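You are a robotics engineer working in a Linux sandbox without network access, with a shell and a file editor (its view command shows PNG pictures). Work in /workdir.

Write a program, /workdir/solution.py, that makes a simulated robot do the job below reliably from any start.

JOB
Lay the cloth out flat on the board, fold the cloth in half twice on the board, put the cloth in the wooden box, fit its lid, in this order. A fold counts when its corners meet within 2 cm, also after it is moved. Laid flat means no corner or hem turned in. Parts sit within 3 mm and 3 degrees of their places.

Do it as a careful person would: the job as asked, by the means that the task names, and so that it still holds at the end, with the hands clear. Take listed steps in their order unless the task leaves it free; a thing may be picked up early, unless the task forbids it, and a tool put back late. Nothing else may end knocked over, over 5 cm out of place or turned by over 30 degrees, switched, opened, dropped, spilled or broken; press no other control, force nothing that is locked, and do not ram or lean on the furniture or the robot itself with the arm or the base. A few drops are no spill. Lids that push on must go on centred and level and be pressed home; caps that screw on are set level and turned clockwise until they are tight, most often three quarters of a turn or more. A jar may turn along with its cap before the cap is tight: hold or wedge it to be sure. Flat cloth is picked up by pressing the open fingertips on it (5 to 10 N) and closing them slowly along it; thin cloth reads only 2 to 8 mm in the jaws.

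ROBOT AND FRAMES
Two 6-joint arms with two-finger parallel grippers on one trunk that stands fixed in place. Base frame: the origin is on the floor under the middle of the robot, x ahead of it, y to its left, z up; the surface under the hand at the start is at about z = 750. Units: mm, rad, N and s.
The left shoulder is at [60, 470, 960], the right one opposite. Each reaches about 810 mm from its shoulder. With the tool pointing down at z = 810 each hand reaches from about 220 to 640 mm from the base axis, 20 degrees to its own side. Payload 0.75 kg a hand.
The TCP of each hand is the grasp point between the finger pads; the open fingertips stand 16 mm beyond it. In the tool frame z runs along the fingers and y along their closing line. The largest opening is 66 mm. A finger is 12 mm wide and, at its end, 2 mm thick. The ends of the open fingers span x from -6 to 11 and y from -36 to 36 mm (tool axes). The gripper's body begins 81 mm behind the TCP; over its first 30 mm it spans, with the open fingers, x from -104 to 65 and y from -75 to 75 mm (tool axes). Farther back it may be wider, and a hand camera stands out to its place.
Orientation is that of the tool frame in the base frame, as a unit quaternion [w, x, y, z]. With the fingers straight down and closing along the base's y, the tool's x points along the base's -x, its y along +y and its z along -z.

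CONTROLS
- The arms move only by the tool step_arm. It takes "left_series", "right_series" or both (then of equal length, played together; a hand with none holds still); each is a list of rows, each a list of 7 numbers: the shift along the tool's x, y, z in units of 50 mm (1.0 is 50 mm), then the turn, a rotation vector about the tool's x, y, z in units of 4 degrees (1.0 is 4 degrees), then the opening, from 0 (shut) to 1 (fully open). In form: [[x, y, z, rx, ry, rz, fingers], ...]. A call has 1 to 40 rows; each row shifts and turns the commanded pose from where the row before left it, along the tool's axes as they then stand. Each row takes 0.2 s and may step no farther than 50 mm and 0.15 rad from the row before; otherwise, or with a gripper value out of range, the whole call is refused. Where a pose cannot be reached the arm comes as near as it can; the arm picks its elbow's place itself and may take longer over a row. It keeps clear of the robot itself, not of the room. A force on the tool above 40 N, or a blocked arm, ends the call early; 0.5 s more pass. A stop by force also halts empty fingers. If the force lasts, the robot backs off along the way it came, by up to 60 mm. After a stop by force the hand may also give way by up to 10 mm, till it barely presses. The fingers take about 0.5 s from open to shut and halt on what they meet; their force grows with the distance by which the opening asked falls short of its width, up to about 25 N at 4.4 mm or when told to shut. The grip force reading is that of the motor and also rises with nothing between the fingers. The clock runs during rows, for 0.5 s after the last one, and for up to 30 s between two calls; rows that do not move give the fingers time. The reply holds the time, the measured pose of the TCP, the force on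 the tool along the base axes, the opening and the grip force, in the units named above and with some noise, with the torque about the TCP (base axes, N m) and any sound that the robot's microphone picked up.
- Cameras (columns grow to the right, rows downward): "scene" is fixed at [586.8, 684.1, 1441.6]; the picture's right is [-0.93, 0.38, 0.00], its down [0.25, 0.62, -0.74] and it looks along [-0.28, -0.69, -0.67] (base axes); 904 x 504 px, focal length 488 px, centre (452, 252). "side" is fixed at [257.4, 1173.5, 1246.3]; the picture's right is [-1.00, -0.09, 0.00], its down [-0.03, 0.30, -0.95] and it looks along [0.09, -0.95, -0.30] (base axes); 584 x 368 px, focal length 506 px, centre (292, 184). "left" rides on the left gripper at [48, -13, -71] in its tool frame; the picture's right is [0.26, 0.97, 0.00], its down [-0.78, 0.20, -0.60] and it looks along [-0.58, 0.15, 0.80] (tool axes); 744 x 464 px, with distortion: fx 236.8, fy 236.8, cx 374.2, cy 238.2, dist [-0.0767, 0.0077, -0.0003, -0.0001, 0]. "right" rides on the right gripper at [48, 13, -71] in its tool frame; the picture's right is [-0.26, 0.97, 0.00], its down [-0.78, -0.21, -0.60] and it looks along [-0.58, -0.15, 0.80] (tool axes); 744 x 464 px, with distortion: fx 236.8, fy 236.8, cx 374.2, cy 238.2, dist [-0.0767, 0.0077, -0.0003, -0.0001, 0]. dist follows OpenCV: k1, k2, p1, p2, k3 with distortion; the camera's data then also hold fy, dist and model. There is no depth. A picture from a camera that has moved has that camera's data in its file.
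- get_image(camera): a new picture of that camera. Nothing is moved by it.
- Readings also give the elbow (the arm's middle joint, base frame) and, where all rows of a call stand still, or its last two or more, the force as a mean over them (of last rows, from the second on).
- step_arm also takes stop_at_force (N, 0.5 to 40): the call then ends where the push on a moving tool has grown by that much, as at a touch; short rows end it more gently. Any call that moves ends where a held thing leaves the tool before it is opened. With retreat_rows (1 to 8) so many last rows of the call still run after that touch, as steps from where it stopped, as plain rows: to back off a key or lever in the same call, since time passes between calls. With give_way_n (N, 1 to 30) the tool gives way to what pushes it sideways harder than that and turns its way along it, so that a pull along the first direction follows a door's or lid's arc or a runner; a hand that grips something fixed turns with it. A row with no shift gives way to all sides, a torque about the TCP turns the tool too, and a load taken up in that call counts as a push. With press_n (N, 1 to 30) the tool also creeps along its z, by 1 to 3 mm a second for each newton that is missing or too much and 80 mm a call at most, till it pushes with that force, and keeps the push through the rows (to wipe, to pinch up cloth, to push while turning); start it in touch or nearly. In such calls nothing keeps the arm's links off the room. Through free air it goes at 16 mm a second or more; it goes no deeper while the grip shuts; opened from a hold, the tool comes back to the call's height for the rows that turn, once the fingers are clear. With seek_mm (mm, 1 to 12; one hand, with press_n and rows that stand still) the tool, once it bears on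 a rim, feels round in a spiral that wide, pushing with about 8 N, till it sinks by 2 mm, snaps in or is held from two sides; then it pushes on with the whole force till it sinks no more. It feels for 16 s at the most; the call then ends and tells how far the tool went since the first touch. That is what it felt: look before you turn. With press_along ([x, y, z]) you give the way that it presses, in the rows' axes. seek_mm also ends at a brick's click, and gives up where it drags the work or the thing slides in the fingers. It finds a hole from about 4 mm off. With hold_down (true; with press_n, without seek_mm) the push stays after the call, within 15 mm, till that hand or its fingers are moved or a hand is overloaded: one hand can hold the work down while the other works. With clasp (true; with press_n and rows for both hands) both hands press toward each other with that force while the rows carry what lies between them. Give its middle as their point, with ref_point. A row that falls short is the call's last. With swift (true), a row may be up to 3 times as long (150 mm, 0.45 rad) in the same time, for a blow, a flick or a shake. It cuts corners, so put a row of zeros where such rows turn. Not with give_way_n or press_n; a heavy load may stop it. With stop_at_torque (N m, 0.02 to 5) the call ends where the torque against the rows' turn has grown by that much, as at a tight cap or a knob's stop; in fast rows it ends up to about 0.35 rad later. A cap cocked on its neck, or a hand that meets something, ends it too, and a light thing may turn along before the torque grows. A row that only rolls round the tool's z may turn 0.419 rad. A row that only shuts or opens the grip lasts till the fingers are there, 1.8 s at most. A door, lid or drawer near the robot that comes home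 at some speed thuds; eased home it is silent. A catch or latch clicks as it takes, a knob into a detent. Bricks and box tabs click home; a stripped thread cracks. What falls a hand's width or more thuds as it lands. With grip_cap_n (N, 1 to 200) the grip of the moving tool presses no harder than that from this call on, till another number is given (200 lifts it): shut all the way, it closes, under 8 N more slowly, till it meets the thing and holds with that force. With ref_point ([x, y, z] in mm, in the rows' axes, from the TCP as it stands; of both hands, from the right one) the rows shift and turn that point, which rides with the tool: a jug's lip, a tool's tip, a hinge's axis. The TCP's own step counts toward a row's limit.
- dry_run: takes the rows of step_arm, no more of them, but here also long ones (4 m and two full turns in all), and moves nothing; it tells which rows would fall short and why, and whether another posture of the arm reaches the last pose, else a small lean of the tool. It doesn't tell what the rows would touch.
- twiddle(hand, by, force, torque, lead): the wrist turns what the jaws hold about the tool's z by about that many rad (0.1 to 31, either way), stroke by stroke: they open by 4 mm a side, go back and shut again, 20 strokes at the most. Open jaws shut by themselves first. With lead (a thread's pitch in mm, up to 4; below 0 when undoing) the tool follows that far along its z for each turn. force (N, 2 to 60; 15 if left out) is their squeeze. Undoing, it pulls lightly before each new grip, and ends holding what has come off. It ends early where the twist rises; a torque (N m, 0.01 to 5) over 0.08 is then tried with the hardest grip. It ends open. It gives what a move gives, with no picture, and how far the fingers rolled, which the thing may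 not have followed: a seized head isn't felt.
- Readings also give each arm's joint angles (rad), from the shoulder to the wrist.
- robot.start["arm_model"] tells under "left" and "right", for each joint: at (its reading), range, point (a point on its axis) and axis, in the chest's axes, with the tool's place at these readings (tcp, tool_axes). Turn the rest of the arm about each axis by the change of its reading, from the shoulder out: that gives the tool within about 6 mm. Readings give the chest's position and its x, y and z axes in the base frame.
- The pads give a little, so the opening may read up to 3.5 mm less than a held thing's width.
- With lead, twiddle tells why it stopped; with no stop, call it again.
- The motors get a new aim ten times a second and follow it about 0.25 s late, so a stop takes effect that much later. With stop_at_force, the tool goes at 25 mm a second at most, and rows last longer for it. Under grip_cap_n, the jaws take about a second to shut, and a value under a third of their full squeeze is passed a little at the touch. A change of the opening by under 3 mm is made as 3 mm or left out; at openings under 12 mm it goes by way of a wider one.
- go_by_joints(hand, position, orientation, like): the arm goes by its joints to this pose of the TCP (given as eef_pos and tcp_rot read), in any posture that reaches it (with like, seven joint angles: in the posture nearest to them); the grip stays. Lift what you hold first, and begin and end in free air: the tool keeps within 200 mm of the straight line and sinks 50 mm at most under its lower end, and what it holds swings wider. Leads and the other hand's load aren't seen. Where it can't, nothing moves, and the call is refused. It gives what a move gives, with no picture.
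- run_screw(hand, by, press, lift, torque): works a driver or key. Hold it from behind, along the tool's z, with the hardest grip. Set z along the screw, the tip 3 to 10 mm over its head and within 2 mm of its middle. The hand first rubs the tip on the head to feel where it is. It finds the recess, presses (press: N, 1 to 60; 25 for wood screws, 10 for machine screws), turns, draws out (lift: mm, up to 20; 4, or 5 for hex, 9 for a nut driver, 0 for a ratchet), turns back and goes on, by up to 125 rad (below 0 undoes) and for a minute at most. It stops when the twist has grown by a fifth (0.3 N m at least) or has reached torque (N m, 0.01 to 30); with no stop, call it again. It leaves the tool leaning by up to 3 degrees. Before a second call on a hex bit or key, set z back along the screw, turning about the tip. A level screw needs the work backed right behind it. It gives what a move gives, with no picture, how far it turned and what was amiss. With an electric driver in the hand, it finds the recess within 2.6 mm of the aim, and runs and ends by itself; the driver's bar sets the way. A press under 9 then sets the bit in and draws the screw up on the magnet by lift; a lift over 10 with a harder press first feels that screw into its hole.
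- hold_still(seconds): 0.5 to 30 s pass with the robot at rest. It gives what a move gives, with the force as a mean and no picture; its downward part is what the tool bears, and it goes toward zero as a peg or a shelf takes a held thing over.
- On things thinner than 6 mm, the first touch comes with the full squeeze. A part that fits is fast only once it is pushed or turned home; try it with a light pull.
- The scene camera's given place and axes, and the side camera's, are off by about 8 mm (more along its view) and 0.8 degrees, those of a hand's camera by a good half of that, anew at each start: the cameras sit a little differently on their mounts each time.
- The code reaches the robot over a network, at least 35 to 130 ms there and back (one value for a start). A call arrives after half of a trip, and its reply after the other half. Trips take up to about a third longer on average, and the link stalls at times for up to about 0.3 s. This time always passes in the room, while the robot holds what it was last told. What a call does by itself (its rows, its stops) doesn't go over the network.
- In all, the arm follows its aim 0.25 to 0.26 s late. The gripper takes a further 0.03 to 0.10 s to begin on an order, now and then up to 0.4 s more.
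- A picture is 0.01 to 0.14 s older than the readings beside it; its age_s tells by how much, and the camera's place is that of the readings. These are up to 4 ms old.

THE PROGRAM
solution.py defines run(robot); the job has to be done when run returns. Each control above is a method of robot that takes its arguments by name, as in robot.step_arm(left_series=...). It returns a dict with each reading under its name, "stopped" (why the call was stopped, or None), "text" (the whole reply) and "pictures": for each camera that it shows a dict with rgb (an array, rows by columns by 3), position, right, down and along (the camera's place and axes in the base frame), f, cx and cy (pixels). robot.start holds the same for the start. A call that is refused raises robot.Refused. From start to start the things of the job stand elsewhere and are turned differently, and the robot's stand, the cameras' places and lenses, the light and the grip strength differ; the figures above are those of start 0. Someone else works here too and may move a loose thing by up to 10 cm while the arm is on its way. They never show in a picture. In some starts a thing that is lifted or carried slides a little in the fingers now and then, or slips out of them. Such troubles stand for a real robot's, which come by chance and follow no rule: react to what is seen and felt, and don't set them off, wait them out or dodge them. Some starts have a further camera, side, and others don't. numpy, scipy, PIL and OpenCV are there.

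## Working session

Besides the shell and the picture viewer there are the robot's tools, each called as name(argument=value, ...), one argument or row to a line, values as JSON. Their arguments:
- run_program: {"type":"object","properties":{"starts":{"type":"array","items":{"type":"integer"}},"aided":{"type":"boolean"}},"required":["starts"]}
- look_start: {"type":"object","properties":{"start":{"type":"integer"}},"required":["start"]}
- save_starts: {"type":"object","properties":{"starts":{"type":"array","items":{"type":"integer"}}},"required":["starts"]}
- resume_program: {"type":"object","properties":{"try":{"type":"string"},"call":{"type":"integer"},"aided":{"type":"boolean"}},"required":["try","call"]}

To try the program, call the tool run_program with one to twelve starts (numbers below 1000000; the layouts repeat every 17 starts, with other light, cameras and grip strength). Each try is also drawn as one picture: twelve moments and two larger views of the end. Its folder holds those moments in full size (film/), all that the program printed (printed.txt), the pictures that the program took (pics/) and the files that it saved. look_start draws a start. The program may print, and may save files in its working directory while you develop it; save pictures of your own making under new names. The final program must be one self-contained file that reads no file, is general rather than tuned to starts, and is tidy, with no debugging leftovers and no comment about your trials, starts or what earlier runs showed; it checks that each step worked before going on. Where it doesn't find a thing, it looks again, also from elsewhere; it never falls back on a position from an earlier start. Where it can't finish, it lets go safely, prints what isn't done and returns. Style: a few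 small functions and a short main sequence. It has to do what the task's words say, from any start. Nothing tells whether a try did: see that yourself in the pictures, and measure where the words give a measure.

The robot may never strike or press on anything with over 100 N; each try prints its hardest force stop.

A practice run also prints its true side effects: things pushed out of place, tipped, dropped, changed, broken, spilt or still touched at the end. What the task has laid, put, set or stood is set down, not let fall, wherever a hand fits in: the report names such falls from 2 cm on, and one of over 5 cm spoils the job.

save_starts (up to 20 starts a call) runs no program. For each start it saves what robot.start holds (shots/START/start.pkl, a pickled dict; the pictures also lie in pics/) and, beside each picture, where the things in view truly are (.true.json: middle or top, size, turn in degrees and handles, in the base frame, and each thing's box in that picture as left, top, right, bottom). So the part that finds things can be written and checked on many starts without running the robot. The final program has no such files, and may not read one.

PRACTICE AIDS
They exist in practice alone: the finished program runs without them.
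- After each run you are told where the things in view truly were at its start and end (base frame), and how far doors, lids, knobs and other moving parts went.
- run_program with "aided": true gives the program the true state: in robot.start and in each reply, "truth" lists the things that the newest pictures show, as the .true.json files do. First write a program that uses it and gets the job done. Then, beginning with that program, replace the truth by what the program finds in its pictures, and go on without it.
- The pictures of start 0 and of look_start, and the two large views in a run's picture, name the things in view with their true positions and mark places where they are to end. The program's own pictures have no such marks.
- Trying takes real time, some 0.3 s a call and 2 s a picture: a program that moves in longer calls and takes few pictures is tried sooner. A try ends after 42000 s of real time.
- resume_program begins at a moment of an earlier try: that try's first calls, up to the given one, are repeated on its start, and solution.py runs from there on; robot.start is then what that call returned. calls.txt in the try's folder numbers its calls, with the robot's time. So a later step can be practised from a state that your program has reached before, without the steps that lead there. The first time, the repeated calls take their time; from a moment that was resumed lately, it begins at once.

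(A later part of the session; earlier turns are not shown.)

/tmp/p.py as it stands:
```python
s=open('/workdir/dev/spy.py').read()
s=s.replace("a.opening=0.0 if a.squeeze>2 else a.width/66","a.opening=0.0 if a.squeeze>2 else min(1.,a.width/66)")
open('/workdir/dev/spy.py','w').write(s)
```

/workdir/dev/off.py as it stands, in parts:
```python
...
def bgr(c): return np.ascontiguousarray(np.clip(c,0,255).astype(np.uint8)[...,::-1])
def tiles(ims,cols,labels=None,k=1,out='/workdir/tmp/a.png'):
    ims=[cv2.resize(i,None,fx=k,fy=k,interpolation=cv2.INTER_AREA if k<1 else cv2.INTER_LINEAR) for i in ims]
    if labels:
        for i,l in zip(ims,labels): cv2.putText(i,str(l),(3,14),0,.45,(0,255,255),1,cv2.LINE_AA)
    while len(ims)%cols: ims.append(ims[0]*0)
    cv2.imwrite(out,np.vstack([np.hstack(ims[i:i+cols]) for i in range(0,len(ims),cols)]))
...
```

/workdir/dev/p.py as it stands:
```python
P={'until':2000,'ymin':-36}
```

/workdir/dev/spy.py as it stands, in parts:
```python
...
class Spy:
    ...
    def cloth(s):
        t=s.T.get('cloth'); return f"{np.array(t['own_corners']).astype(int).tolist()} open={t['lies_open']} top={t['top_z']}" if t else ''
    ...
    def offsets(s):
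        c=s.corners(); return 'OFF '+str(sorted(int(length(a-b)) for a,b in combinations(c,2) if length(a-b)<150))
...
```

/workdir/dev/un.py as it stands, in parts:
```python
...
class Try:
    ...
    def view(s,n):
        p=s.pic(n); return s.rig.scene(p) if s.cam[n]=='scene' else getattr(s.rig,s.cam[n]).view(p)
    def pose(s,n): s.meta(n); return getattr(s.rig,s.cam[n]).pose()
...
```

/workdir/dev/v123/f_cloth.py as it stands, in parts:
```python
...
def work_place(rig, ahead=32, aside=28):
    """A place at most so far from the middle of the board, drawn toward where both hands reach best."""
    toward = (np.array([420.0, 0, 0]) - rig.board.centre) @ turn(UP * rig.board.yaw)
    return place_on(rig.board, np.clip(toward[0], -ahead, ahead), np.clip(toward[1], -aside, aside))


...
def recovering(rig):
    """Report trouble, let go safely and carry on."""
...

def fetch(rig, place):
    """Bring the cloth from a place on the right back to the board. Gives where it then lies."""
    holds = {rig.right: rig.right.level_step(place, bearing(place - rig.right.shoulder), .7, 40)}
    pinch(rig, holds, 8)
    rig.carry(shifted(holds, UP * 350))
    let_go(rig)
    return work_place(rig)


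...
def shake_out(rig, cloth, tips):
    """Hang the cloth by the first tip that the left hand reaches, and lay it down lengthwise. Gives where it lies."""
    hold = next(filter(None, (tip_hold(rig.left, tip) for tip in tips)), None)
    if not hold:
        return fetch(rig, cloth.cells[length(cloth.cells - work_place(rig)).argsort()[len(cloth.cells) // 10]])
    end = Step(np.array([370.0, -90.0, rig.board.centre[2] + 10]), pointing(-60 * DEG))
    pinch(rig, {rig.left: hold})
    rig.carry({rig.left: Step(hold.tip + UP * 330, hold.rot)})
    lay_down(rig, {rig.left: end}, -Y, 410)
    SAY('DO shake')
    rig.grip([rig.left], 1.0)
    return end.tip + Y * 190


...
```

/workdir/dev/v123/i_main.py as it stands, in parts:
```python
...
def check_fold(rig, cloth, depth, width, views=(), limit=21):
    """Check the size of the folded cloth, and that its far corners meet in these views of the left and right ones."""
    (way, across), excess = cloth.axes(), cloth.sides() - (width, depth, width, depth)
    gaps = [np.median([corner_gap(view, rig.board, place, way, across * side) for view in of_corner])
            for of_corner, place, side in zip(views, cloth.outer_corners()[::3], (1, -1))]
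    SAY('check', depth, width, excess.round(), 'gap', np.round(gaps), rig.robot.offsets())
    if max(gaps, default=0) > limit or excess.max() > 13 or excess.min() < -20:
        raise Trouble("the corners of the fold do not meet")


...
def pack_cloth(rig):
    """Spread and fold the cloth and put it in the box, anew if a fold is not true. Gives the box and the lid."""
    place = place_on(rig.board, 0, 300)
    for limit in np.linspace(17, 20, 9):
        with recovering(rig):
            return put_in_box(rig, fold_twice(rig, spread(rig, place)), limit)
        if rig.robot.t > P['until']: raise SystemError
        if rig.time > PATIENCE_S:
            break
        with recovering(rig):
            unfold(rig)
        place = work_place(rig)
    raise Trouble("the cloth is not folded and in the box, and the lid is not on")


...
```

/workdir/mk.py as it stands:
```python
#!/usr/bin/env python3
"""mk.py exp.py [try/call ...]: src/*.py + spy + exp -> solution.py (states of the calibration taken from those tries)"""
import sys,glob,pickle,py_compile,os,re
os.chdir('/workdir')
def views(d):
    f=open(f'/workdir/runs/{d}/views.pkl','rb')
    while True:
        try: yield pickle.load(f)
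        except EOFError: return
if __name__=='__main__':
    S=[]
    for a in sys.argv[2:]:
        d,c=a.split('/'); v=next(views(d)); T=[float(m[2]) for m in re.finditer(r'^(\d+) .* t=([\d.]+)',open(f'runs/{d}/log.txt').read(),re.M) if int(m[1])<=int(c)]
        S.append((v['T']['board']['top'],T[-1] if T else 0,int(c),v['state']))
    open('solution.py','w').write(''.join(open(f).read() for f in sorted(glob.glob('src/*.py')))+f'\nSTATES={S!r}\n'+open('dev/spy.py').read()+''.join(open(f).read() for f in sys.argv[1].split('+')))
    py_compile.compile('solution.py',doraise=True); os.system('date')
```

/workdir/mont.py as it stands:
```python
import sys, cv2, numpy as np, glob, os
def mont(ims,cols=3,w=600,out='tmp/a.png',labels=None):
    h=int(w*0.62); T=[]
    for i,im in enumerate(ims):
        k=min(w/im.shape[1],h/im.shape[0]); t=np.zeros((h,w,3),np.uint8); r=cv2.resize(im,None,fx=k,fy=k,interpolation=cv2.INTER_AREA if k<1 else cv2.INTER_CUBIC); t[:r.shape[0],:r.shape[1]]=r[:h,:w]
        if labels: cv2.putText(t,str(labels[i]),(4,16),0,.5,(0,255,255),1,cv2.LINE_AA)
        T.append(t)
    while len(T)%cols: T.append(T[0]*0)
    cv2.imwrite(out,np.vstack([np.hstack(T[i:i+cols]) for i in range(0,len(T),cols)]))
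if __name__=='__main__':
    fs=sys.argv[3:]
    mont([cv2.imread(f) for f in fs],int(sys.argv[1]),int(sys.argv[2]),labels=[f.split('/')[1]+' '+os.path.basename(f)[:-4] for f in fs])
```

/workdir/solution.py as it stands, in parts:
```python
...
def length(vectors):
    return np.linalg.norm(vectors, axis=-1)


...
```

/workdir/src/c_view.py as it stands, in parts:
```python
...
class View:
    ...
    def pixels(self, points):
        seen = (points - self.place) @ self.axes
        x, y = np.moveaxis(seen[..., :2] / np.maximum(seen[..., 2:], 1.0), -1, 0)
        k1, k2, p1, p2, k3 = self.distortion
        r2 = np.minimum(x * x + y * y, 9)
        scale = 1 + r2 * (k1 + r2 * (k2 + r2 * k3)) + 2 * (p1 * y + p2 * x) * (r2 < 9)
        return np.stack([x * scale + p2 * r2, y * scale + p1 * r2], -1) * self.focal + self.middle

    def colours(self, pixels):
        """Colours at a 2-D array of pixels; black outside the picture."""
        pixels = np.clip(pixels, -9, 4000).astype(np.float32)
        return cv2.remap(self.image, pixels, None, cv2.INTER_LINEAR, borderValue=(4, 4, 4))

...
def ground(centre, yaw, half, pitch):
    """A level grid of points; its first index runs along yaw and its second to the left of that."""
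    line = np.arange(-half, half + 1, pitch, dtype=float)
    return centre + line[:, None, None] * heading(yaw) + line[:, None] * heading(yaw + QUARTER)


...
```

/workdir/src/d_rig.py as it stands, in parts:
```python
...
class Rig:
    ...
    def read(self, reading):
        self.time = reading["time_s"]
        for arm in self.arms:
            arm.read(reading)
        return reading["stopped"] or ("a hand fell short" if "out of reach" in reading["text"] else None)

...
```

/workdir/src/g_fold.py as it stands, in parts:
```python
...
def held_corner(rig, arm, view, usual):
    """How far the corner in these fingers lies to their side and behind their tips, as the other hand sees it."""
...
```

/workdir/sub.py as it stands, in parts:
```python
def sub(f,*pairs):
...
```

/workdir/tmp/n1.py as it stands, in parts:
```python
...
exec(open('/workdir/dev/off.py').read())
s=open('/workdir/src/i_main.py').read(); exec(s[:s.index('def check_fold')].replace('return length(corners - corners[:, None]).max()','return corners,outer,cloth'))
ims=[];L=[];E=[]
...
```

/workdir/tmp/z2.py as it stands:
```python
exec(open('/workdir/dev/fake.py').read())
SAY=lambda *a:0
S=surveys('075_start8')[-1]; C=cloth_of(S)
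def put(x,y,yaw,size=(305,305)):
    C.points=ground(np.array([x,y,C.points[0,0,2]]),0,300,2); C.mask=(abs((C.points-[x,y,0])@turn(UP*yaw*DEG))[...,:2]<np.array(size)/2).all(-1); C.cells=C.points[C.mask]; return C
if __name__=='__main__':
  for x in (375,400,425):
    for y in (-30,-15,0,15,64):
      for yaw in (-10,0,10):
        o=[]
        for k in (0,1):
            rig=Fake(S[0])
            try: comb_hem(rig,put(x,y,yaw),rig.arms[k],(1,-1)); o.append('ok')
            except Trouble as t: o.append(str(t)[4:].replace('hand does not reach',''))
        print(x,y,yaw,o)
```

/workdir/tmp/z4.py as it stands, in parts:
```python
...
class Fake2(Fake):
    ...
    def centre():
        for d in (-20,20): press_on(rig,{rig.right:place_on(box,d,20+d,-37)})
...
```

```bash
cd /workdir && time python tmp/g2.py 2>&1 | tail -60; ls runs 2>/dev/null | tail -3; ls
```

```text
123_75 548 true 9 [8 8 5] est [[-10, -10, -9], [-5, -8, -10], [11, 13, 10]] exc [-2  1  0  3]
123_76 357 true 15 [15  2  5] est [[-7, -7, -8], [0, 0, 0], [8, 8, 7]] exc [-2  3 -3 -2]
123_77 804 true 12 [7 7 7] est [[-8, -8, -6], [-6, -9, -10], [7, 6, 6]] exc [-6  0  1  3]
123_78 361 true 16 [ 8 11 11] est [[-10, -10, -10], [-4, -3, -3], [5, 5, 14]] exc [3 0 2 2]
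123_79 333 true 12 [ 8  4 11] est [[-2, -2, -2], [-8, -7, -6], [10, 7, 6]] exc [ 4 -3  1 -3]
123_80 1239 true 29 [29  8  5] est [[2, 2, 1], [-8, -8, -8], [16, 13, 13]] exc [  0  12  -4 -10]
123_81 498 true 15 [10  6 11] est [[4, 4, 3], [-5, -7, -7], [3, 3, 1]] exc [-3 -8  2  8]
123_83 1177 true 14 [ 6  9 10] est [[-10, -10, -9], [-6, -4, -4], [7, 7, 9]] exc [3 1 2 3]
123_84 767 true 16 [ 5 15  5] est [[-8, -8, -7], [-14, -15, -16], [14, 14, 14]] exc [  3   0   1 -12]
123_85 504 true 13 [ 8 11  6] est [[-6, -5, -6], [0, 0, 1], [13, 11, 11]] exc [ 8 -1  3  0]
123_86 942 true 18 [ 9 15  7] est [[-5, -5, -3], [3, 2, 2], [12, 12, 11]] exc [-8  0 -2  0]
116_34 454 true 16 [11  9  7] est [[-16, -16, -16], [-5, -7, -8], [15, 15, 16]] exc [  3   2   0 -14]
116_34 465 true 17 [11 11  7] est [[-14, -14, -15], [-7, -8, -9], [14, 14, 16]] exc [ 4  2 -2  1]
116_39 390 true 17 [14 11  9] est [[-11, -11, -11], [-7, -8, -7], [8, 8, 9]] exc [8 2 1 8]
116_39 401 true 18 [13 13 10] est [[-10, -10, -11], [-8, -8, -8], [8, 8, 9]] exc [8 4 0 8]
116_45 489 true 21 [11 14 14] est [[0, 4, 1], [-15, -17, -18], [16, 18, 19]] exc [ 7 -1  4  0]
116_46 540 true 39 [33 20 13] est [[-21, -21, -21], [3, 1, 3], [33, 33, 31]] exc [ 6 16  3  2]
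116_47 406 true 13 [ 4 10  7] est [[-1, -1, -2], [-8, -9, -10], [6, 7, 8]] exc [ 4 -1 -2  2]
118_48 525 true 23 [18 14  5] est [[-15, -14, -14], [3, 1, 0], [21, 19, 18]] exc [ -4 -21   1  -5]
118_49 710 true 15 [15  2  2] est [[-11, -13, -13], [1, 0, 0], [11, 13, 10]] exc [-2  3  1  4]
118_50 450 true 20 [14 17  6] est [[-15, -15, -15], [-1, 0, 1], [20, 18, 18]] exc [-3  0 -3 -1]
118_52 900 true 19 [14 12  6] est [[-18, -18, -19], [-7, -7, -6], [16, 17, 17]] exc [ 4  2 -1  7]
118_53 789 true 16 [12 12  8] est [[-13, -13, -13], [4, 2, 1], [21, 16, 15]] exc [-2  3  0 -2]
118_56 486 true 22 [19 10  4] est [[-14, -14, -14], [3, 3, 2], [21, 20, 22]] exc [  3   2   0 -15]
118_57 388 true 22 [ 7 20  8] est [[-3, -3, -2], [-13, -14, -15], [29, 26, 17]] exc [-16   0  -9   1]
118_59 734 true 17 [12  8  9] est [[-14, -14, -14], [-3, -3, -2], [12, 13, 14]] exc [4 1 4 2]
118_59 745 true 16 [12  8  9] est [[-14, -13, -14], [-4, -5, -4], [14, 14, 15]] exc [4 2 4 2]
122_62 503 true 16 [ 7  7 14] est [[-9, -9, -10], [0, -2, 0], [10, 10, 9]] exc [ 5 -1 -1  3]
122_65 509 true 13 [ 6  6 10] est [[-9, -9, -9], [-9, -10, -10], [9, 9, 9]] exc [ 1 -1 -1  1]
122_67 1313 true 15 [13  7  7] est [[-9, -9, -10], [-4, -4, -4], [6, 6, 9]] exc [3 2 0 8]
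122_68 403 true 21 [14 14  8] est [[-3, -3, -3], [-4, -4, -3], [23, 21, 22]] exc [ 1 -5  4 -1]
122_68 1125 true 13 [8 5 9] est [[-6, -5, -6], [-7, -6, -6], [5, 4, 4]] exc [ 3 -6  2  0]
122_69 288 true 16 [14  3  7] est [[-11, -11, -10], [-6, -7, -7], [11, 11, 11]] exc [ 0  4 -1  0]
122_70 429 true 11 [8 8 6] est [[-10, -9, -11], [-7, -8, -8], [12, 8, 9]] exc [1 1 3 2]
122_71 476 true 15 [15  6  4] est [[-3, -3, -5], [-8, -7, -7], [5, 6, 4]] exc [ -1 -14  -2   0]
122_73 407 true 18 [15 15 10] est [[-11, -11, -11], [-12, -12, -13], [11, 13, 12]] exc [10  3  7  4]
123_start84
123_start85
123_start86
__pycache__
dev
fin.py
geo.py
kz
last
lg
mk.py
mk.sh
mont.py
pc
pf
pics
pp
pq
pr
ps
pt
pw
py
pz
runs
shots
solution.py
src
start0
sub.py
tmp
real	0m4.282s
user	0m7.666s
sys	0m0.440s
```

```bash
cd /workdir && python - <<'EOF'
from sub import sub
sub('src/f_cloth.py','''def fetch(rig, place):
    """Bring the cloth from a place on the right back to the board. Gives where it then lies."""
''','''def fetch(rig, cloth):
    """Bring the cloth from the right back to the board. Gives where it then lies."""
    near = cloth.cells[length(cloth.cells - work_place(rig)).argsort()[:len(cloth.cells) // 2]]
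    place = near[length(near - near.mean(0)).argmin()]
''',
'''        return fetch(rig, cloth.cells[length(cloth.cells - work_place(rig)).argsort()[len(cloth.cells) // 10]])
''','''        return fetch(rig, cloth)
''')
sub('src/i_main.py','''    SAY('check', depth, width, excess.round(), 'gap', np.round(gaps), rig.robot.offsets())
    if max(gaps, default=0) > limit or excess.max() > 13 or excess.min() < -20:
''','''    SAY('check', depth, width, excess.round(), 'gap', np.round(gaps), rig.robot.offsets())
    if (gaps and max(*gaps, 2 * excess[:2].max() - 3) > limit) or excess.max() > 13 or excess.min() < -20:
''',
'''    for limit in np.linspace(17, 20, 9):
        with recovering(rig):
''','''    for limit in (17, 17, 17, 17, 18, 18, 19, 20, 20):
        with recovering(rig):
''')
EOF
./fin.py && python tmp/lint.py; awk 'length>120' solution.py; python tmp/z4.py 2>&1 | grep -E 'UNRE|one|two|three|Err|comb |rot |cu |centre| s[0-2] |File' | grep -v 'DO ' | head -40; diff solution.py dev/v123/solution.py 2>/dev/null | head -100; ls dev/v123
```

```text
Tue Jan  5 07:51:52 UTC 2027
1610 lines
unused def run
unused in carry_over {'step'}
151 functions; longest [(23, 'take'), (25, 'second_fold'), (26, 'calibrate'), (29, 'move')]
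[]
22c22
< PLATE_FRONT, TABLE_TINT, PATIENCE_S = 158.0, (.83, 1, 1.18), 5400
---
> PLATE_FRONT, PATIENCE_S = 158.0, 5400
236,240c236,237
< def developed(picture, gains=1.0):
<     """The picture with a smooth, colour-balanced copy, in which overexposed channels stay the brightest."""
<     rgb = picture["rgb"] * np.float32(gains)
<     rgb = mix(rgb, rgb.max(2, keepdims=True), np.clip(picture["rgb"] / 10 - 24.3, 0, 1))
<     return dict(picture, smooth=cv2.GaussianBlur(rgb.astype(np.float32), (0, 0), .7) + 4)
---
> def developed(picture):
>     return dict(picture, smooth=cv2.GaussianBlur(picture["rgb"].astype(np.float32), (0, 0), .7) + 4)
333,342d329
< def white_balance(views, around):
<     """Gains that take a strong colour cast out of these views, judged by the table: the bluest thing around."""
<     points = ground(around, 0, 500, 10)[30:71]
<     colours = np.vstack([view.colours(view.pixels(points))[view.shows(points)] for view in views])
<     colours = colours[colours.sum(1) > .7 * np.percentile(colours.sum(1), 60)]
<     table = np.median(colours[warmth(colours).argsort()[:len(colours) // 4]], 0)
<     cast = np.log(table / table[1] / TABLE_TINT)
<     return np.exp(np.clip(cast, -.05, .05) - cast)
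< 
< 
379c366
<         self.robot, self.time, self.gains = robot, 0.0, {}
---
>         self.robot, self.time = robot, 0.0
384c371
<         return developed(self.robot.get_image(camera=camera)["pictures"][camera], self.gains.get(camera, 1.0))
---
>         return developed(self.robot.get_image(camera=camera)["pictures"][camera])
487,488d473
<     rig.gains.clear()
<     rig.gains["scene"] = white_balance([rig.scene()], rig.board.centre)
497,499c482,487
< def look_around(rig, rough):
<     """Each hand's pictures of the board from many sides, with its joint angles. Sets their colour balance."""
<     shots = {arm: [] for arm in rig.arms}
---
> def calibrate(rig, rough):
>     """Fit the board's place, and the errors of the arms and cameras, to its edges seen from many sides."""
>     if any(length(rough.centre - arm.shoulder) > 900 for arm in rig.arms):
>         raise Trouble("only one hand reaches the board")
>     scene = rig.picture("scene")
>     shots = []
505,509c493
<         for arm in rig.arms:
<             shots[arm].append((rig.picture(arm.name), arm.joints))
<     for arm in rig.arms:
<         rig.gains[arm.name] = white_balance([arm.view(*shot) for shot in shots[arm]], rough.centre)
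<     return {arm: [(developed(picture, rig.gains[arm.name]), joints) for picture, joints in shots[arm]] for arm in shots}
---
>         shots += [(arm, rig.picture(arm.name), arm.joints) for arm in rig.arms]
511,513d494
< 
< def calibrate(rig, rough):
<     """Fit the board's place, and the errors of the arms and cameras, to its edges seen from many sides."""
515c496
<         picture, joints = shots[arm][0]
---
>         picture, joints = next(shot[1:] for shot in shots if shot[0] is arm)
527c508
<         views = [rig.scene(scene)] + [arm.view(*shot) for arm in shots for shot in shots[arm]]
---
>         views = [rig.scene(scene)] + [arm.view(picture, joints) for arm, picture, joints in shots]
530,533c511,512
<     if any(length(rough.centre - arm.shoulder) > 900 for arm in rig.arms):
<         raise Trouble("only one hand reaches the board")
<     scene, shots = rig.picture("scene"), look_around(rig, rough)
<     ends = {arm: fingertip_pixels([arm.view(*shot) for shot in shots[arm]], finger_ends(arm)) for arm in shots}
---
>     ends = {arm: fingertip_pixels([arm.view(*shot[1:]) for shot in shots if shot[0] is arm], finger_ends(arm))
>             for arm in rig.arms}
536c515
<     if agreeing < 450:
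---
>     if agreeing < 25 * len(shots):
853,856c832,833
< def fetch(rig, cloth):
<     """Bring the cloth from the right back to the board. Gives where it then lies."""
<     near = cloth.cells[length(cloth.cells - work_place(rig)).argsort()[:len(cloth.cells) // 2]]
<     place = near[length(near - near.mean(0)).argmin()]
---
> def fetch(rig, place):
>     """Bring the cloth from a place on the right back to the board. Gives where it then lies."""
872c849
<         return fetch(rig, cloth)
---
>         return fetch(rig, cloth.cells[length(cloth.cells - work_place(rig)).argsort()[len(cloth.cells) // 10]])
1531c1508
<     if (gaps and max(*gaps, 2 * excess[:2].max() - 3) > limit) or excess.max() > 13 or excess.min() < -20:
---
>     if max(gaps, default=0) > limit or excess.max() > 13 or excess.min() < -20:
1571c1548
<     for limit in (17, 17, 17, 17, 18, 18, 19, 20, 20):
---
>     for limit in np.linspace(17, 20, 9):
a_head.py
b_arm.py
c_view.py
d_rig.py
e_sight.py
f_cloth.py
g_fold.py
h_box.py
i_main.py
solution.py
```

```bash
cd /workdir && python tmp/z4.py 2>&1 | tail -15; grep -n "def fetch" -A10 solution.py; ls runs | tail -3
```

```text
5 [431. -74.] 5 
6 [438. -94.] 6 
    s3 a hand does not reach the place that it needs ['stretch_hem:', 'press_on:'] 
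7 [369. -66.] 0 
8 [380. -14.] 4 
9 [394. -67.] 1 
10 [402. -34.] 7 
11 [431. -74.] -2 
12 [395. -81.] 5 
13 [402. -98.] 3 
    s3 a hand does not reach the place that it needs ['stretch_hem:', 'press_on:'] 
14 [450. -93.] -3 
15 [ 374. -134.] -4 
    s3 a hand does not reach the place that it needs ['stretch_hem:', 'press_on:'] 
16 [384.  -1.] 6 
853:def fetch(rig, cloth):
854-    """Bring the cloth from the right back to the board. Gives where it then lies."""
855-    near = cloth.cells[length(cloth.cells - work_place(rig)).argsort()[:len(cloth.cells) // 2]]
856-    place = near[length(near - near.mean(0)).argmin()]
857-    holds = {rig.right: rig.right.level_step(place, bearing(place - rig.right.shoulder), .7, 40)}
858-    pinch(rig, holds, 8)
859-    rig.carry(shifted(holds, UP * 350))
860-    let_go(rig)
861-    return work_place(rig)
862-
863-
123_start84
123_start85
123_start86
```

run_program(
  starts=[87,88,89,90,91,92,93,94,95,96,97,98],
  aided=false,
)

```text
start 87: the program ran to its end; ended at 2688 s after 1257 calls; force stops 0; side effects: none; picture: runs/128_start87/film.png
truly, at the start (base frame, mm): cloth middle [427.0, 351.0, 763.0], its own corners [[405.0, 417.0, 741.0], [342.0, 364.0, 749.0], [535.0, 308.0, 742.0], [442.0, 409.0, 741.0]], 22% lying open; board top [421.0, -32.0, 747.0], turned -91.0 degrees; cloth box top [324.0, -381.0, 747.0], turned -91.0 degrees; wooden lid middle [600.0, -383.0, 763.0], turned -117.0 degrees; wooden box middle [324.0, -381.0, 763.0], turned -91.0 degrees
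truly, at the end (base frame, mm): cloth middle [323.0, -372.0, 753.0], its own corners [[389.0, -303.0, 748.0], [390.0, -302.0, 748.0], [386.0, -294.0, 752.0], [389.0, -307.0, 747.0]], 25% lying open; board top [421.0, -32.0, 747.0], turned -91.0 degrees; cloth box top [323.0, -380.0, 747.0], turned -91.0 degrees; wooden lid middle [322.0, -379.0, 801.0], turned -91.0 degrees; wooden box middle [323.0, -380.0, 763.0], turned -91.0 degrees
the corners of the fold do not meet
the corners of the fold do not meet

start 88: the program ran to its end; ended at 4634 s after 2190 calls; force stops 1, the hardest at 42 N; side effects: none; picture: runs/128_start88/film.png
truly, at the start (base frame, mm): cloth middle [388.0, 300.0, 770.0], its own corners [[354.0, 356.0, 749.0], [297.0, 309.0, 759.0], [508.0, 272.0, 749.0], [386.0, 368.0, 751.0]], 25% lying open; board top [355.0, -40.0, 754.0], turned -91.0 degrees; cloth box top [293.0, -379.0, 754.0], turned -89.0 degrees; wooden lid middle [513.0, -422.0, 770.0], turned 90.0 degrees; wooden box middle [293.0, -379.0, 771.0], turned -89.0 degrees; sage jar middle [718.0, -200.0, 795.0], turned -88.0 degrees; cassia jar middle [737.0, -287.0, 803.0], turned -110.0 degrees; laurel jar middle [727.0, -74.0, 786.0], turned -91.0 degrees
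truly, at the end (base frame, mm): cloth middle [298.0, -366.0, 759.0], its own corners [[358.0, -282.0, 758.0], [347.0, -279.0, 769.0], [346.0, -280.0, 770.0], [358.0, -281.0, 755.0]], 27% lying open; board top [355.0, -40.0, 754.0], turned -91.0 degrees; cloth box top [293.0, -379.0, 754.0], turned -89.0 degrees; wooden lid middle [292.0, -378.0, 808.0], turned 91.0 degrees; wooden box middle [293.0, -379.0, 771.0], turned -89.0 degrees
going on from the pose as read: it found no way there; nothing moved
the corners of the fold do not meet
a hand fell short
the way is out of the right hand's reach
a hand fell short
going on from the pose as read: it found no way there; nothing moved
the corners of the fold do not meet
going on from the pose as read: it found no way there; nothing moved
the corners of the fold do not meet
the corners of the fold do not meet
the corners of the fold do not meet
the corners of the fold do not meet
going on from the pose as read: it found no way there; nothing moved

start 89: the program ran to its end; ended at 9 s after 9 calls; force stops 0; side effects: none; picture: runs/128_start89/film.png
truly, at the start (base frame, mm): cloth middle [559.0, -369.0, 762.0], its own corners [[615.0, -301.0, 744.0], [524.0, -282.0, 750.0], [586.0, -482.0, 745.0], [638.0, -349.0, 744.0]], 26% lying open; board top [333.0, -627.0, 749.0], turned -137.0 degrees; cloth box top [15.0, -798.0, 749.0], turned -137.0 degrees; wooden lid middle [181.0, -1013.0, 765.0], turned -152.0 degrees; wooden box middle [15.0, -798.0, 765.0], turned -137.0 degrees; sage jar middle [466.0, -1000.0, 790.0], turned -135.0 degrees; cassia jar middle [415.0, -1074.0, 798.0], turned -156.0 degrees
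truly, at the end (base frame, mm): cloth middle [559.0, -369.0, 762.0], its own corners [[615.0, -301.0, 744.0], [524.0, -282.0, 750.0], [586.0, -482.0, 745.0], [638.0, -349.0, 744.0]], 26% lying open; board top [333.0, -627.0, 749.0], turned -137.0 degrees; cloth box top [15.0, -798.0, 749.0], turned -137.0 degrees; wooden lid middle [181.0, -1013.0, 765.0], turned -152.0 degrees
only one hand reaches the board
only one hand reaches the board
The job is not done: the cloth, the box and the lid are left as they were

start 90: the program ran to its end; ended at 1839 s after 867 calls; force stops 0; side effects: none; picture: runs/128_start90/film.png
truly, at the start (base frame, mm): cloth middle [425.0, 282.0, 760.0], its own corners [[371.0, 321.0, 745.0], [341.0, 250.0, 747.0], [534.0, 302.0, 745.0], [398.0, 356.0, 746.0]], 24% lying open; board top [431.0, -74.0, 750.0], turned -85.0 degrees; cloth box top [370.0, -430.0, 750.0], turned -85.0 degrees; wooden lid middle [656.0, -426.0, 766.0], turned 100.0 degrees; wooden box middle [370.0, -430.0, 766.0], turned -85.0 degrees
truly, at the end (base frame, mm): cloth middle [370.0, -429.0, 757.0], its own corners [[416.0, -344.0, 757.0], [438.0, -345.0, 751.0], [435.0, -340.0, 753.0], [422.0, -343.0, 755.0]], 25% lying open; board top [431.0, -74.0, 750.0], turned -85.0 degrees; wooden lid middle [369.0, -432.0, 804.0], turned 95.0 degrees; wooden box middle [370.0, -431.0, 766.0], turned -85.0 degrees
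going on from the pose as read: it found no way there; nothing moved
the corners of the fold do not meet
going on from the pose as read: it found no way there; nothing moved

start 91: the program ran to its end; ended at 2582 s after 1319 calls; force stops 3, the hardest at 44 N; side effects: none; picture: runs/128_start91/film.png
truly, at the start (base frame, mm): cloth middle [356.0, 301.0, 770.0], its own corners [[333.0, 369.0, 749.0], [271.0, 315.0, 760.0], [458.0, 265.0, 749.0], [373.0, 369.0, 752.0]], 23% lying open; board top [438.0, -94.0, 754.0], turned -84.0 degrees; cloth box top [384.0, -452.0, 754.0], turned -84.0 degrees; wooden lid middle [663.0, -409.0, 770.0], turned -90.0 degrees; wooden box middle [384.0, -452.0, 770.0], turned -84.0 degrees
truly, at the end (base frame, mm): cloth middle [409.0, -37.0, 757.0], its own corners [[561.0, 124.0, 755.0], [253.0, 101.0, 754.0], [259.0, -167.0, 756.0], [548.0, -188.0, 768.0]], 91% lying open; board top [438.0, -94.0, 754.0], turned -84.0 degrees; cloth box top [384.0, -452.0, 754.0], turned -84.0 degrees; wooden lid middle [663.0, -409.0, 770.0], turned -90.0 degrees; wooden box middle [384.0, -452.0, 770.0], turned -84.0 degrees
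the box or its lid is not where it was seen
the corners of the fold do not meet
the right hand holds its corner badly
the right hand holds its corner badly
the right hand holds its corner badly
the right hand holds its corner badly
the right hand holds its corner badly
the corners of the fold do not meet
a hand fell short
the right hand holds its corner badly
the right hand holds its corner badly
The job is not done: the cloth is not folded and in the box, and the lid is not on

start 92: the program ran to its end; ended at 1042 s after 513 calls; force stops 0; side effects: none; picture: runs/128_start92/film.png
truly, at the start (base frame, mm): cloth middle [371.0, 246.0, 754.0], its own corners [[356.0, 308.0, 735.0], [291.0, 278.0, 742.0], [467.0, 190.0, 737.0], [412.0, 317.0, 737.0]], 25% lying open; board top [419.0, -116.0, 741.0], turned -90.0 degrees; cloth box top [327.0, -466.0, 741.0], turned -90.0 degrees; wooden lid middle [582.0, -520.0, 757.0], turned 93.0 degrees; wooden box middle [327.0, -466.0, 757.0], turned -90.0 degrees; sage jar middle [782.0, -273.0, 782.0], turned -88.0 degrees; cassia jar middle [802.0, -361.0, 790.0], turned -109.0 degrees; laurel jar middle [791.0, -148.0, 773.0], turned -91.0 degrees; orris jar middle [801.0, -460.0, 773.0], turned -102.0 degrees
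truly, at the end (base frame, mm): cloth middle [326.0, -462.0, 745.0], its own corners [[391.0, -384.0, 751.0], [397.0, -384.0, 752.0], [396.0, -385.0, 742.0], [393.0, -381.0, 741.0]], 26% lying open; board top [419.0, -116.0, 741.0], turned -90.0 degrees; cloth box top [328.0, -465.0, 741.0], turned -90.0 degrees; wooden lid middle [329.0, -464.0, 795.0], turned 90.0 degrees; wooden box middle [328.0, -465.0, 757.0], turned -90.0 degrees
going on from the pose as read: it found no way there; nothing moved

start 93: the program ran to its end; ended at 3298 s after 1528 calls; force stops 0; side effects: none; picture: runs/128_start93/film.png
truly, at the start (base frame, mm): cloth middle [284.0, 316.0, 751.0], its own corners [[249.0, 375.0, 734.0], [190.0, 321.0, 744.0], [388.0, 296.0, 734.0], [300.0, 394.0, 734.0]], 23% lying open; board top [380.0, -14.0, 739.0], turned -86.0 degrees; cloth box top [314.0, -369.0, 739.0], turned -86.0 degrees; wooden lid middle [559.0, -381.0, 755.0], turned 7.0 degrees; wooden box middle [314.0, -369.0, 755.0], turned -86.0 degrees
truly, at the end (base frame, mm): cloth middle [318.0, -372.0, 745.0], its own corners [[373.0, -280.0, 740.0], [370.0, -286.0, 743.0], [376.0, -284.0, 747.0], [374.0, -289.0, 748.0]], 26% lying open; board top [380.0, -14.0, 739.0], turned -86.0 degrees; cloth box top [313.0, -370.0, 739.0], turned -86.0 degrees; wooden lid middle [312.0, -371.0, 793.0], turned 4.0 degrees; wooden box middle [313.0, -370.0, 755.0], turned -86.0 degrees
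the corners of the fold do not meet
going on from the pose as read: it found no way there; nothing moved
the corners of the fold do not meet
going on from the pose as read: it found no way there; nothing moved
the corners of the fold do not meet
the lid has moved
the box or its lid is not where it was seen

start 94: the program ran to its end; ended at 2138 s after 1034 calls; force stops 0; side effects: none; picture: runs/128_start94/film.png
truly, at the start (base frame, mm): cloth middle [389.0, 301.0, 765.0], its own corners [[349.0, 350.0, 751.0], [296.0, 307.0, 750.0], [491.0, 280.0, 748.0], [386.0, 388.0, 748.0]], 29% lying open; board top [394.0, -67.0, 753.0], turned -89.0 degrees; cloth box top [312.0, -419.0, 753.0], turned -89.0 degrees; wooden lid middle [577.0, -407.0, 769.0], turned 165.0 degrees; wooden box middle [312.0, -419.0, 770.0], turned -89.0 degrees; sage jar middle [762.0, -214.0, 794.0], turned -86.0 degrees; cassia jar middle [783.0, -301.0, 802.0], turned -108.0 degrees
truly, at the end (base frame, mm): cloth middle [303.0, -412.0, 758.0], its own corners [[354.0, -323.0, 761.0], [358.0, -321.0, 756.0], [363.0, -328.0, 756.0], [366.0, -327.0, 754.0]], 27% lying open; board top [394.0, -67.0, 753.0], turned -89.0 degrees; cloth box top [312.0, -419.0, 753.0], turned -89.0 degrees; wooden lid middle [313.0, -420.0, 807.0], turned -179.0 degrees; wooden box middle [312.0, -419.0, 770.0], turned -89.0 degrees
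a hand lost its hold
the corners of the fold do not meet
a hand lost its hold
going on from the pose as read: it found no way there; nothing moved

start 95: the program ran to its end; ended at 815 s after 381 calls; force stops 0; side effects: none; picture: runs/128_start95/film.png
truly, at the start (base frame, mm): cloth middle [356.0, 313.0, 756.0], its own corners [[331.0, 371.0, 739.0], [261.0, 323.0, 742.0], [468.0, 276.0, 735.0], [366.0, 385.0, 740.0]], 25% lying open; board top [402.0, -34.0, 740.0], turned -83.0 degrees; cloth box top [355.0, -392.0, 740.0], turned -83.0 degrees; wooden lid middle [625.0, -348.0, 756.0], turned -75.0 degrees; wooden box middle [355.0, -392.0, 757.0], turned -83.0 degrees
truly, at the end (base frame, mm): cloth middle [356.0, -391.0, 745.0], its own corners [[389.0, -293.0, 742.0], [389.0, -293.0, 745.0], [378.0, -298.0, 747.0], [394.0, -293.0, 741.0]], 26% lying open; board top [402.0, -34.0, 740.0], turned -83.0 degrees; cloth box top [354.0, -393.0, 740.0], turned -83.0 degrees; wooden lid middle [353.0, -393.0, 794.0], turned -83.0 degrees; wooden box middle [354.0, -393.0, 757.0], turned -83.0 degrees
the fingers did not catch the cloth
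going on from the pose as read: it found no way there; nothing moved
going on from the pose as read: it found no way there; nothing moved

start 96: the program ran to its end; ended at 3396 s after 1504 calls; force stops 0; side effects: none; picture: runs/128_start96/film.png
truly, at the start (base frame, mm): cloth middle [427.0, 307.0, 760.0], its own corners [[422.0, 394.0, 746.0], [361.0, 345.0, 759.0], [510.0, 234.0, 747.0], [477.0, 372.0, 748.0]], 25% lying open; board top [431.0, -74.0, 751.0], turned -92.0 degrees; cloth box top [329.0, -421.0, 751.0], turned -92.0 degrees; wooden lid middle [579.0, -428.0, 767.0], turned -96.0 degrees; wooden box middle [329.0, -421.0, 768.0], turned -92.0 degrees
truly, at the end (base frame, mm): cloth middle [332.0, -418.0, 757.0], its own corners [[401.0, -335.0, 752.0], [402.0, -351.0, 756.0], [403.0, -340.0, 758.0], [393.0, -343.0, 759.0]], 26% lying open; board top [431.0, -74.0, 751.0], turned -92.0 degrees; wooden lid middle [330.0, -423.0, 805.0], turned -92.0 degrees; wooden box middle [329.0, -422.0, 768.0], turned -92.0 degrees
going on from the pose as read: it found no way there; nothing moved
going on from the pose as read: it found no way there; nothing moved
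the corners of the fold do not meet
the way is out of the right hand's reach
the corners of the fold do not meet
the lid has moved

start 97: the program ran to its end; ended at 2096 s after 970 calls; force stops 0; side effects: none; picture: runs/128_start97/film.png
truly, at the start (base frame, mm): cloth middle [323.0, 285.0, 752.0], its own corners [[262.0, 338.0, 732.0], [244.0, 256.0, 744.0], [429.0, 312.0, 732.0], [314.0, 359.0, 732.0]], 22% lying open; board top [395.0, -81.0, 737.0], turned -85.0 degrees; cloth box top [337.0, -438.0, 737.0], turned -85.0 degrees; wooden lid middle [592.0, -428.0, 753.0], turned 179.0 degrees; wooden box middle [337.0, -438.0, 753.0], turned -85.0 degrees
truly, at the end (base frame, mm): cloth middle [341.0, -429.0, 742.0], its own corners [[395.0, -339.0, 748.0], [388.0, -342.0, 740.0], [402.0, -343.0, 739.0], [404.0, -346.0, 738.0]], 26% lying open; board top [395.0, -81.0, 737.0], turned -85.0 degrees; wooden lid middle [337.0, -436.0, 791.0], turned -175.0 degrees; wooden box middle [336.0, -437.0, 753.0], turned -85.0 degrees
a hand lost its hold
going on from the pose as read: it found no way there; nothing moved
going on from the pose as read: it found no way there; nothing moved
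the corners of the fold do not meet
going on from the pose as read: it found no way there; nothing moved

start 98: the program ran to its end; ended at 786 s after 384 calls; force stops 0; side effects: none; picture: runs/128_start98/film.png
truly, at the start (base frame, mm): cloth middle [390.0, 260.0, 761.0], its own corners [[355.0, 322.0, 743.0], [307.0, 257.0, 750.0], [493.0, 251.0, 743.0], [411.0, 340.0, 745.0]], 24% lying open; board top [402.0, -98.0, 748.0], turned -87.0 degrees; cloth box top [328.0, -451.0, 748.0], turned -87.0 degrees; wooden lid middle [594.0, -451.0, 764.0], turned -84.0 degrees; wooden box middle [328.0, -451.0, 765.0], turned -87.0 degrees; cassia jar middle [797.0, -323.0, 797.0], turned -107.0 degrees; sage jar middle [773.0, -237.0, 789.0], turned -85.0 degrees; orris jar middle [801.0, -422.0, 780.0], turned -99.0 degrees; vetiver jar middle [805.0, -518.0, 789.0], turned -109.0 degrees; laurel jar middle [776.0, -111.0, 780.0], turned -88.0 degrees
truly, at the end (base frame, mm): cloth middle [331.0, -447.0, 753.0], its own corners [[374.0, -355.0, 755.0], [383.0, -357.0, 749.0], [383.0, -355.0, 751.0], [379.0, -352.0, 750.0]], 27% lying open; board top [402.0, -98.0, 748.0], turned -87.0 degrees; cloth box top [329.0, -450.0, 748.0], turned -87.0 degrees; wooden lid middle [330.0, -449.0, 802.0], turned -87.0 degrees; wooden box middle [329.0, -450.0, 765.0], turned -87.0 degrees
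the lid has moved
the box or its lid is not where it was seen
the box or its lid is not where it was seen
```

save_starts(
  starts=[87,88,89,90,91,92,93,94,95,96,97,98],
)

```text
shots/87: start.pkl, pics/000_scene.true.json, pics/000_right.true.json, pics/000_left.true.json, pics/000_side.true.json
shots/88: start.pkl, pics/000_scene.true.json, pics/000_right.true.json, pics/000_left.true.json, pics/000_side.true.json
shots/89: start.pkl, pics/000_scene.true.json, pics/000_right.true.json, pics/000_left.true.json, pics/000_side.true.json
shots/90: start.pkl, pics/000_scene.true.json, pics/000_right.true.json, pics/000_left.true.json, pics/000_side.true.json
shots/91: start.pkl, pics/000_scene.true.json, pics/000_right.true.json, pics/000_left.true.json, pics/000_side.true.json
shots/92: start.pkl, pics/000_scene.true.json, pics/000_right.true.json, pics/000_left.true.json, pics/000_side.true.json
shots/93: start.pkl, pics/000_scene.true.json, pics/000_right.true.json, pics/000_left.true.json, pics/000_side.true.json
shots/94: start.pkl, pics/000_scene.true.json, pics/000_right.true.json, pics/000_left.true.json, pics/000_side.true.json
shots/95: start.pkl, pics/000_scene.true.json, pics/000_right.true.json, pics/000_left.true.json, pics/000_side.true.json
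shots/96: start.pkl, pics/000_scene.true.json, pics/000_right.true.json, pics/000_left.true.json, pics/000_side.true.json
shots/97: start.pkl, pics/000_scene.true.json, pics/000_right.true.json, pics/000_left.true.json, pics/000_side.true.json
shots/98: start.pkl, pics/000_scene.true.json, pics/000_right.true.json, pics/000_left.true.json, pics/000_side.true.json
```

```bash
cd /workdir && mkdir -p dev/v128 && cp src/*.py solution.py dev/v128/ && cat dev/un.py dev/off.py && for f in u1 u3 u4; do echo "== $f"; cat tmp/$f.py; done; ls runs/128_start91 runs/128_start91/film; ls runs/128_start91/pics | wc -l; sed -n 1,12p runs/128_start91/calls.txt | cut -c1-300
```

```text
"""rebuild calibration + views of an un-aided try (needs shots/START/start.pkl)"""
exec(open('/workdir/dev/off.py').read())
import json,os,re
SAY=lambda *a:None
class Try:
    def __init__(s,d):
        s.d=f'/workdir/runs/{d}'; s.start=pickle.load(open(f"/workdir/shots/{d.split('start')[1]}/start.pkl",'rb'))
        F=sorted((int(m[1]),m[2]) for f in os.listdir(s.d+'/pics') if (m:=re.match(r'(\d+)_(\w+)\.png',f)) and int(m[1]))
        s.cam=dict(F); s.N=list(s.cam); s.rig=rig=Rig(s); c=f'/workdir/tmp/cal_{d}.pkl'
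        rig.move=lambda *a,**k:None
        if not os.path.exists(c):
            it=iter(([1] if d<'124' else [])+s.N)
            def picture(cam):
                n=next(it); assert s.cam[n]==cam,(n,cam); return s.pic(n)
            rig.picture=picture; calibrate(rig,spot_board(rig))
            pickle.dump((tuple(rig.board),rig.scene_error,rig.left.error,rig.right.error,rig.gains),open(c,'wb'))
        b,rig.scene_error,rig.left.error,rig.right.error,rig.gains=pickle.load(open(c,'rb')); s.board=rig.board=Square(*b)
    def meta(s,n):
        p=json.load(open(f'{s.d}/pics/{n:03d}_{s.cam[n]}.json')); p['position']=np.array(p['position'])
        if s.cam[n]!='scene':
            a=getattr(s.rig,s.cam[n]); rot=camera_axes(p)@a.mount[1].T; e=a.error; a.error=e*0
            a.joints=a.solve(p['position']-rot@a.mount[0],rot); a.error=e
        return p
    def pic(s,n): return developed(dict(s.meta(n),rgb=cv2.imread(f'{s.d}/pics/{n:03d}_{s.cam[n]}.png')[...,::-1]),s.rig.gains.get(s.cam[n],1.))
    def view(s,n):
        p=s.pic(n); return s.rig.scene(p) if s.cam[n]=='scene' else getattr(s.rig,s.cam[n]).view(p)
    def pose(s,n): s.meta(n); return getattr(s.rig,s.cam[n]).pose()
    def surveys(s):
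        return [n for n in s.N if s.cam[n]=='left' and s.cam.get(n+1)=='right' and s.pose(n)[0][2]>s.board.centre[2]+335]
"""offline helpers: load src + rebuild views"""
import sys,glob,pickle; sys.path.insert(0,'/workdir')
import mk
from mont import mont
exec(''.join(open(f).read() for f in sorted(glob.glob('/workdir/src/*.py'))))
np.set_printoptions(precision=1,suppress=True,linewidth=200)
def arm_of(v,name):
    a=Arm.__new__(Arm); a.name=name; a.side=1 if name=='left' else -1; a.shoulder=np.array([60.,470*a.side,960]); s=v['state']
    a.error=np.array(s['err'][name]); a.mount=tuple(np.array(m) for m in s['mount'][name]); a.joints=v['q'][name]; a.width=v['w'][name]; return a
def pic_of(v):
    p=dict(v['pic']); p['rgb']=cv2.imdecode(p['rgb'],1); return developed(p)
def view_of(v):
    p=pic_of(v)
    if v['cam']=='scene':
        e=np.array(v['state']['scene']); return View(p,p['position']+e[:3],turn(e[3:])@camera_axes(p))
    return arm_of(v,v['cam']).view(p)
def board_of(v): b=v['state']['board']; return Square(np.array(b[0]),b[1])
def corners_of(v):
    T=v['T']; return np.array(T['cloth']['own_corners'])+board_of(v).centre-np.array(T['board']['top'])
def bgr(c): return np.ascontiguousarray(np.clip(c,0,255).astype(np.uint8)[...,::-1])
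def tiles(ims,cols,labels=None,k=1,out='/workdir/tmp/a.png'):
    ims=[cv2.resize(i,None,fx=k,fy=k,interpolation=cv2.INTER_AREA if k<1 else cv2.INTER_LINEAR) for i in ims]
    if labels:
        for i,l in zip(ims,labels): cv2.putText(i,str(l),(3,14),0,.45,(0,255,255),1,cv2.LINE_AA)
    while len(ims)%cols: ims.append(ims[0]*0)
    cv2.imwrite(out,np.vstack([np.hstack(ims[i:i+cols]) for i in range(0,len(ims),cols)]))
def top(v,half=190,pitch=.8,cen=None,mark=True):
    V=view_of(v); c=corners_of(v); B=board_of(v)
    if cen is None: cen=np.array(v['T']['cloth']['centre'])+B.centre-v['T']['board']['top']; cen[2]=B.centre[2]+2
    im=bgr(V.colours(V.pixels(ground(cen,0,half,pitch))))
    for i,p in enumerate(c):
        q=((p-cen)[:2]+half)/pitch
        if mark: cv2.circle(im,(int(q[1]),int(q[0])),2,(255,0,0),-1); cv2.putText(im,str(i),(int(q[1])+3,int(q[0])-3),0,.4,(0,200,0),1)
    return im
def show(C,v,half=220,p=1.2):
    B=board_of(v); cen=C.cells.mean(0); im=top(v,half,p,cen); f=lambda x:tuple(int(k) for k in (((x-cen)[:2]+half)/p)[::-1])
    for x in C.points[C.mask&~ndimage.binary_erosion(C.mask)]: cv2.circle(im,f(x),0,(0,255,0),-1)
    for c in C.tips()[:7]: cv2.line(im,f(c.place),f(c.place+heading(c.inward)*25),(0,0,255),1); cv2.putText(im,f'{c.chance:.2f}'[1:],f(c.place+heading(c.inward)*25),0,.45,(0,0,0),2)
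    return im
def surveys(d):
    V=[v for v in mk.views(d) if v['where'].endswith('survey/look')]
    return list(zip(V[0::2],V[1::2]))
def cloth_of(P): return Cloth([view_of(v) for v in P],np.array(P[0]['T']['cloth']['centre']),board_of(P[0]))

def raw_views(d,want=lambda v:True):
    """like mk.views, with the exact pictures"""
    import re
    N=[int(m[1]) for m in re.finditer(r'^(\d+) pic ',open(f'/workdir/runs/{d}/log.txt').read(),re.M)]
    F=sorted(glob.glob(f'/workdir/runs/{d}/pics/*.png'),key=lambda f:int(f.split('/')[-1].split('_')[0]))[-len(N):]; F=dict(zip(N,F))
    for v in mk.views(d):
        if want(v):
            if F.get(v['n'],'').endswith(v['cam']+'.png'): v['pic']['rgb']=cv2.imencode('.png',cv2.imread(F[v['n']])[...,::-1])[1]
            v['d']=d; yield v
def all_views(runs,want):
    for d in sorted(glob.glob(f'/workdir/runs/{runs}_start*')): yield from raw_views(d.split('/')[-1],want)
== u1
exec(open('/workdir/dev/un.py').read())
T=Try(sys.argv[1]); print(T.board); S=T.surveys(); print(len(S))
ims=[];L=[]
for n in S[slice(*map(int,sys.argv[2].split(':')))]:
    V=[T.view(n),T.view(n+1)]; cen=place_on(T.board,0,int(sys.argv[3])); C=Cloth(V,cen,T.board)
    for v in V:
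        col=v.colours(v.pixels(C.points)); p=Cloth.pale(v,col,T.board)&v.shows(C.points); im=bgr(col); im[p&~ndimage.binary_erosion(p)]=(0,255,0); p=C.mask; im[p&~ndimage.binary_erosion(p)]=(0,0,255)
        ims.append(np.ascontiguousarray(im[::-1,::-1])); L.append(f'{n} {C.share:.2f}')
tiles(ims,6,L,.8)
== u3
"""u3.py dir n,n,.. [half pitch cols]: top views around the far left corner of the packet"""
exec(open('/workdir/dev/un.py').read())
T=Try(sys.argv[1]); ims=[];L=[]
for n in map(int,sys.argv[2].split(',')):
    v=T.view(n); t,R=T.pose(n); cen=t+R[:,2]*(T.board.centre[2]+30-t[2])/R[2,2]; C=Cloth([v],cen,T.board,200); way,across=C.axes(); c=C.outer_corners()[0]
    g=corner_gap(v,T.board,c,way,across)
    pts=ground(c-(way+across)*55,C.frame()[1],105,.6); im=bgr(v.colours(v.pixels(pts))); p=C.at(C.mask,pts)>.5
    e=p&~ndimage.binary_erosion(p); e[::2]=0; e[:,::2]=0; im[e]=(0,200,0)
    ims.append(np.ascontiguousarray(im[::-1,::-1])); L.append(f'{n} gap {g:.0f} {(C.sides()-157.5).astype(int)}')
tiles(ims,4,L,1)
== u4
"""u4.py dir [a:b] [px]: survey tiles of an un-aided try with their call numbers/time"""
exec(open('/workdir/dev/un.py').read())
T=Try(sys.argv[1]); S=T.surveys(); G=[l.split() for l in open(T.d+'/calls.txt') if 'get_image' in l]; G=dict(zip(T.N[::-1],G[::-1]))
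ims=[];L=[];px=int(sys.argv[3]) if len(sys.argv)>3 else 150
for n in S[slice(*[int(x) if x else None for x in (sys.argv[2] if len(sys.argv)>2 else ':').split(':')])]:
    v=T.view(n); im=bgr(v.colours(v.pixels(ground(place_on(T.board,0,40),0,260,1.5)))); ims.append(cv2.resize(im[::-1,::-1],(px,px),interpolation=cv2.INTER_AREA)); L.append(f'{G[n][0]} {float(G[n][1]):.0f}s')
tiles(ims,1500//px,L)
runs/128_start91:
calls.txt
film
film.png
pics
printed.txt
solution.py

runs/128_start91/film:
00_0s.png
01_42s.png
02_137s.png
03_228s.png
04_441s.png
05_660s.png
06_904s.png
07_1116s.png
08_1536s.png
09_1893s.png
10_2449s.png
11_2582s.png
532
1 0.1 s get_image
2 0.2 s get_image
3 0.7 s get_image
4 1.5 s go_by_joints
5 2.3 s go_by_joints
6 4.5 s step_arm
7 4.5 s get_image
8 4.6 s get_image
9 7.0 s step_arm
10 7.1 s get_image
11 7.2 s get_image
12 11.0 s step_arm
```

```bash
cd /workdir && cat > tmp/u5.py <<'EOF'
"""u5.py dir...: held corner views (first fold) of un-aided tries"""
exec(open('/workdir/dev/un.py').read())
import types
ims=[];L=[]
for d in sys.argv[1:]:
    T=Try(d); T.in_hand=lambda a:''
    for n in T.N:
        if T.cam[n]=='right' and T.cam.get(n+1)=='left' and max(T.pose(n)[0][2],T.pose(n+1)[0][2])<T.board.centre[2]+40 and T.cam.get(n-1)=='left':
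            vr,vl=T.view(n),T.view(n+1)
            for arm,v,us in ((T.rig.left,vr,(24,6)),(T.rig.right,vl,(29,31))):
                said=[]; SAY=lambda *a:said.append(a[1:3])
                try: r=np.round(held_corner(T.rig,arm,v,us))
                except Trouble: r='BAD'
                print(d,n,arm.name,r,said)
                tip,rot=arm.pose(); plane=ground(np.zeros(3),0,70,.6)[...,(1,2,0)]
                ims.append(bgr(v.colours(v.pixels(tip+plane@rot.T)))); L.append(f'{d[-2:]} {n} {arm.name[0]} {r}')
tiles(ims[:36],6,L)
EOF
python tmp/u5.py 128_start91
```

```text
Traceback (most recent call last):
  File "/workdir/tmp/u5.py", line 17, in <module>
    tiles(ims[:36],6,L)
    ~~~~~^^^^^^^^^^^^^^
  File "<string>", line 26, in tiles
ValueError: need at least one array to concatenate
```

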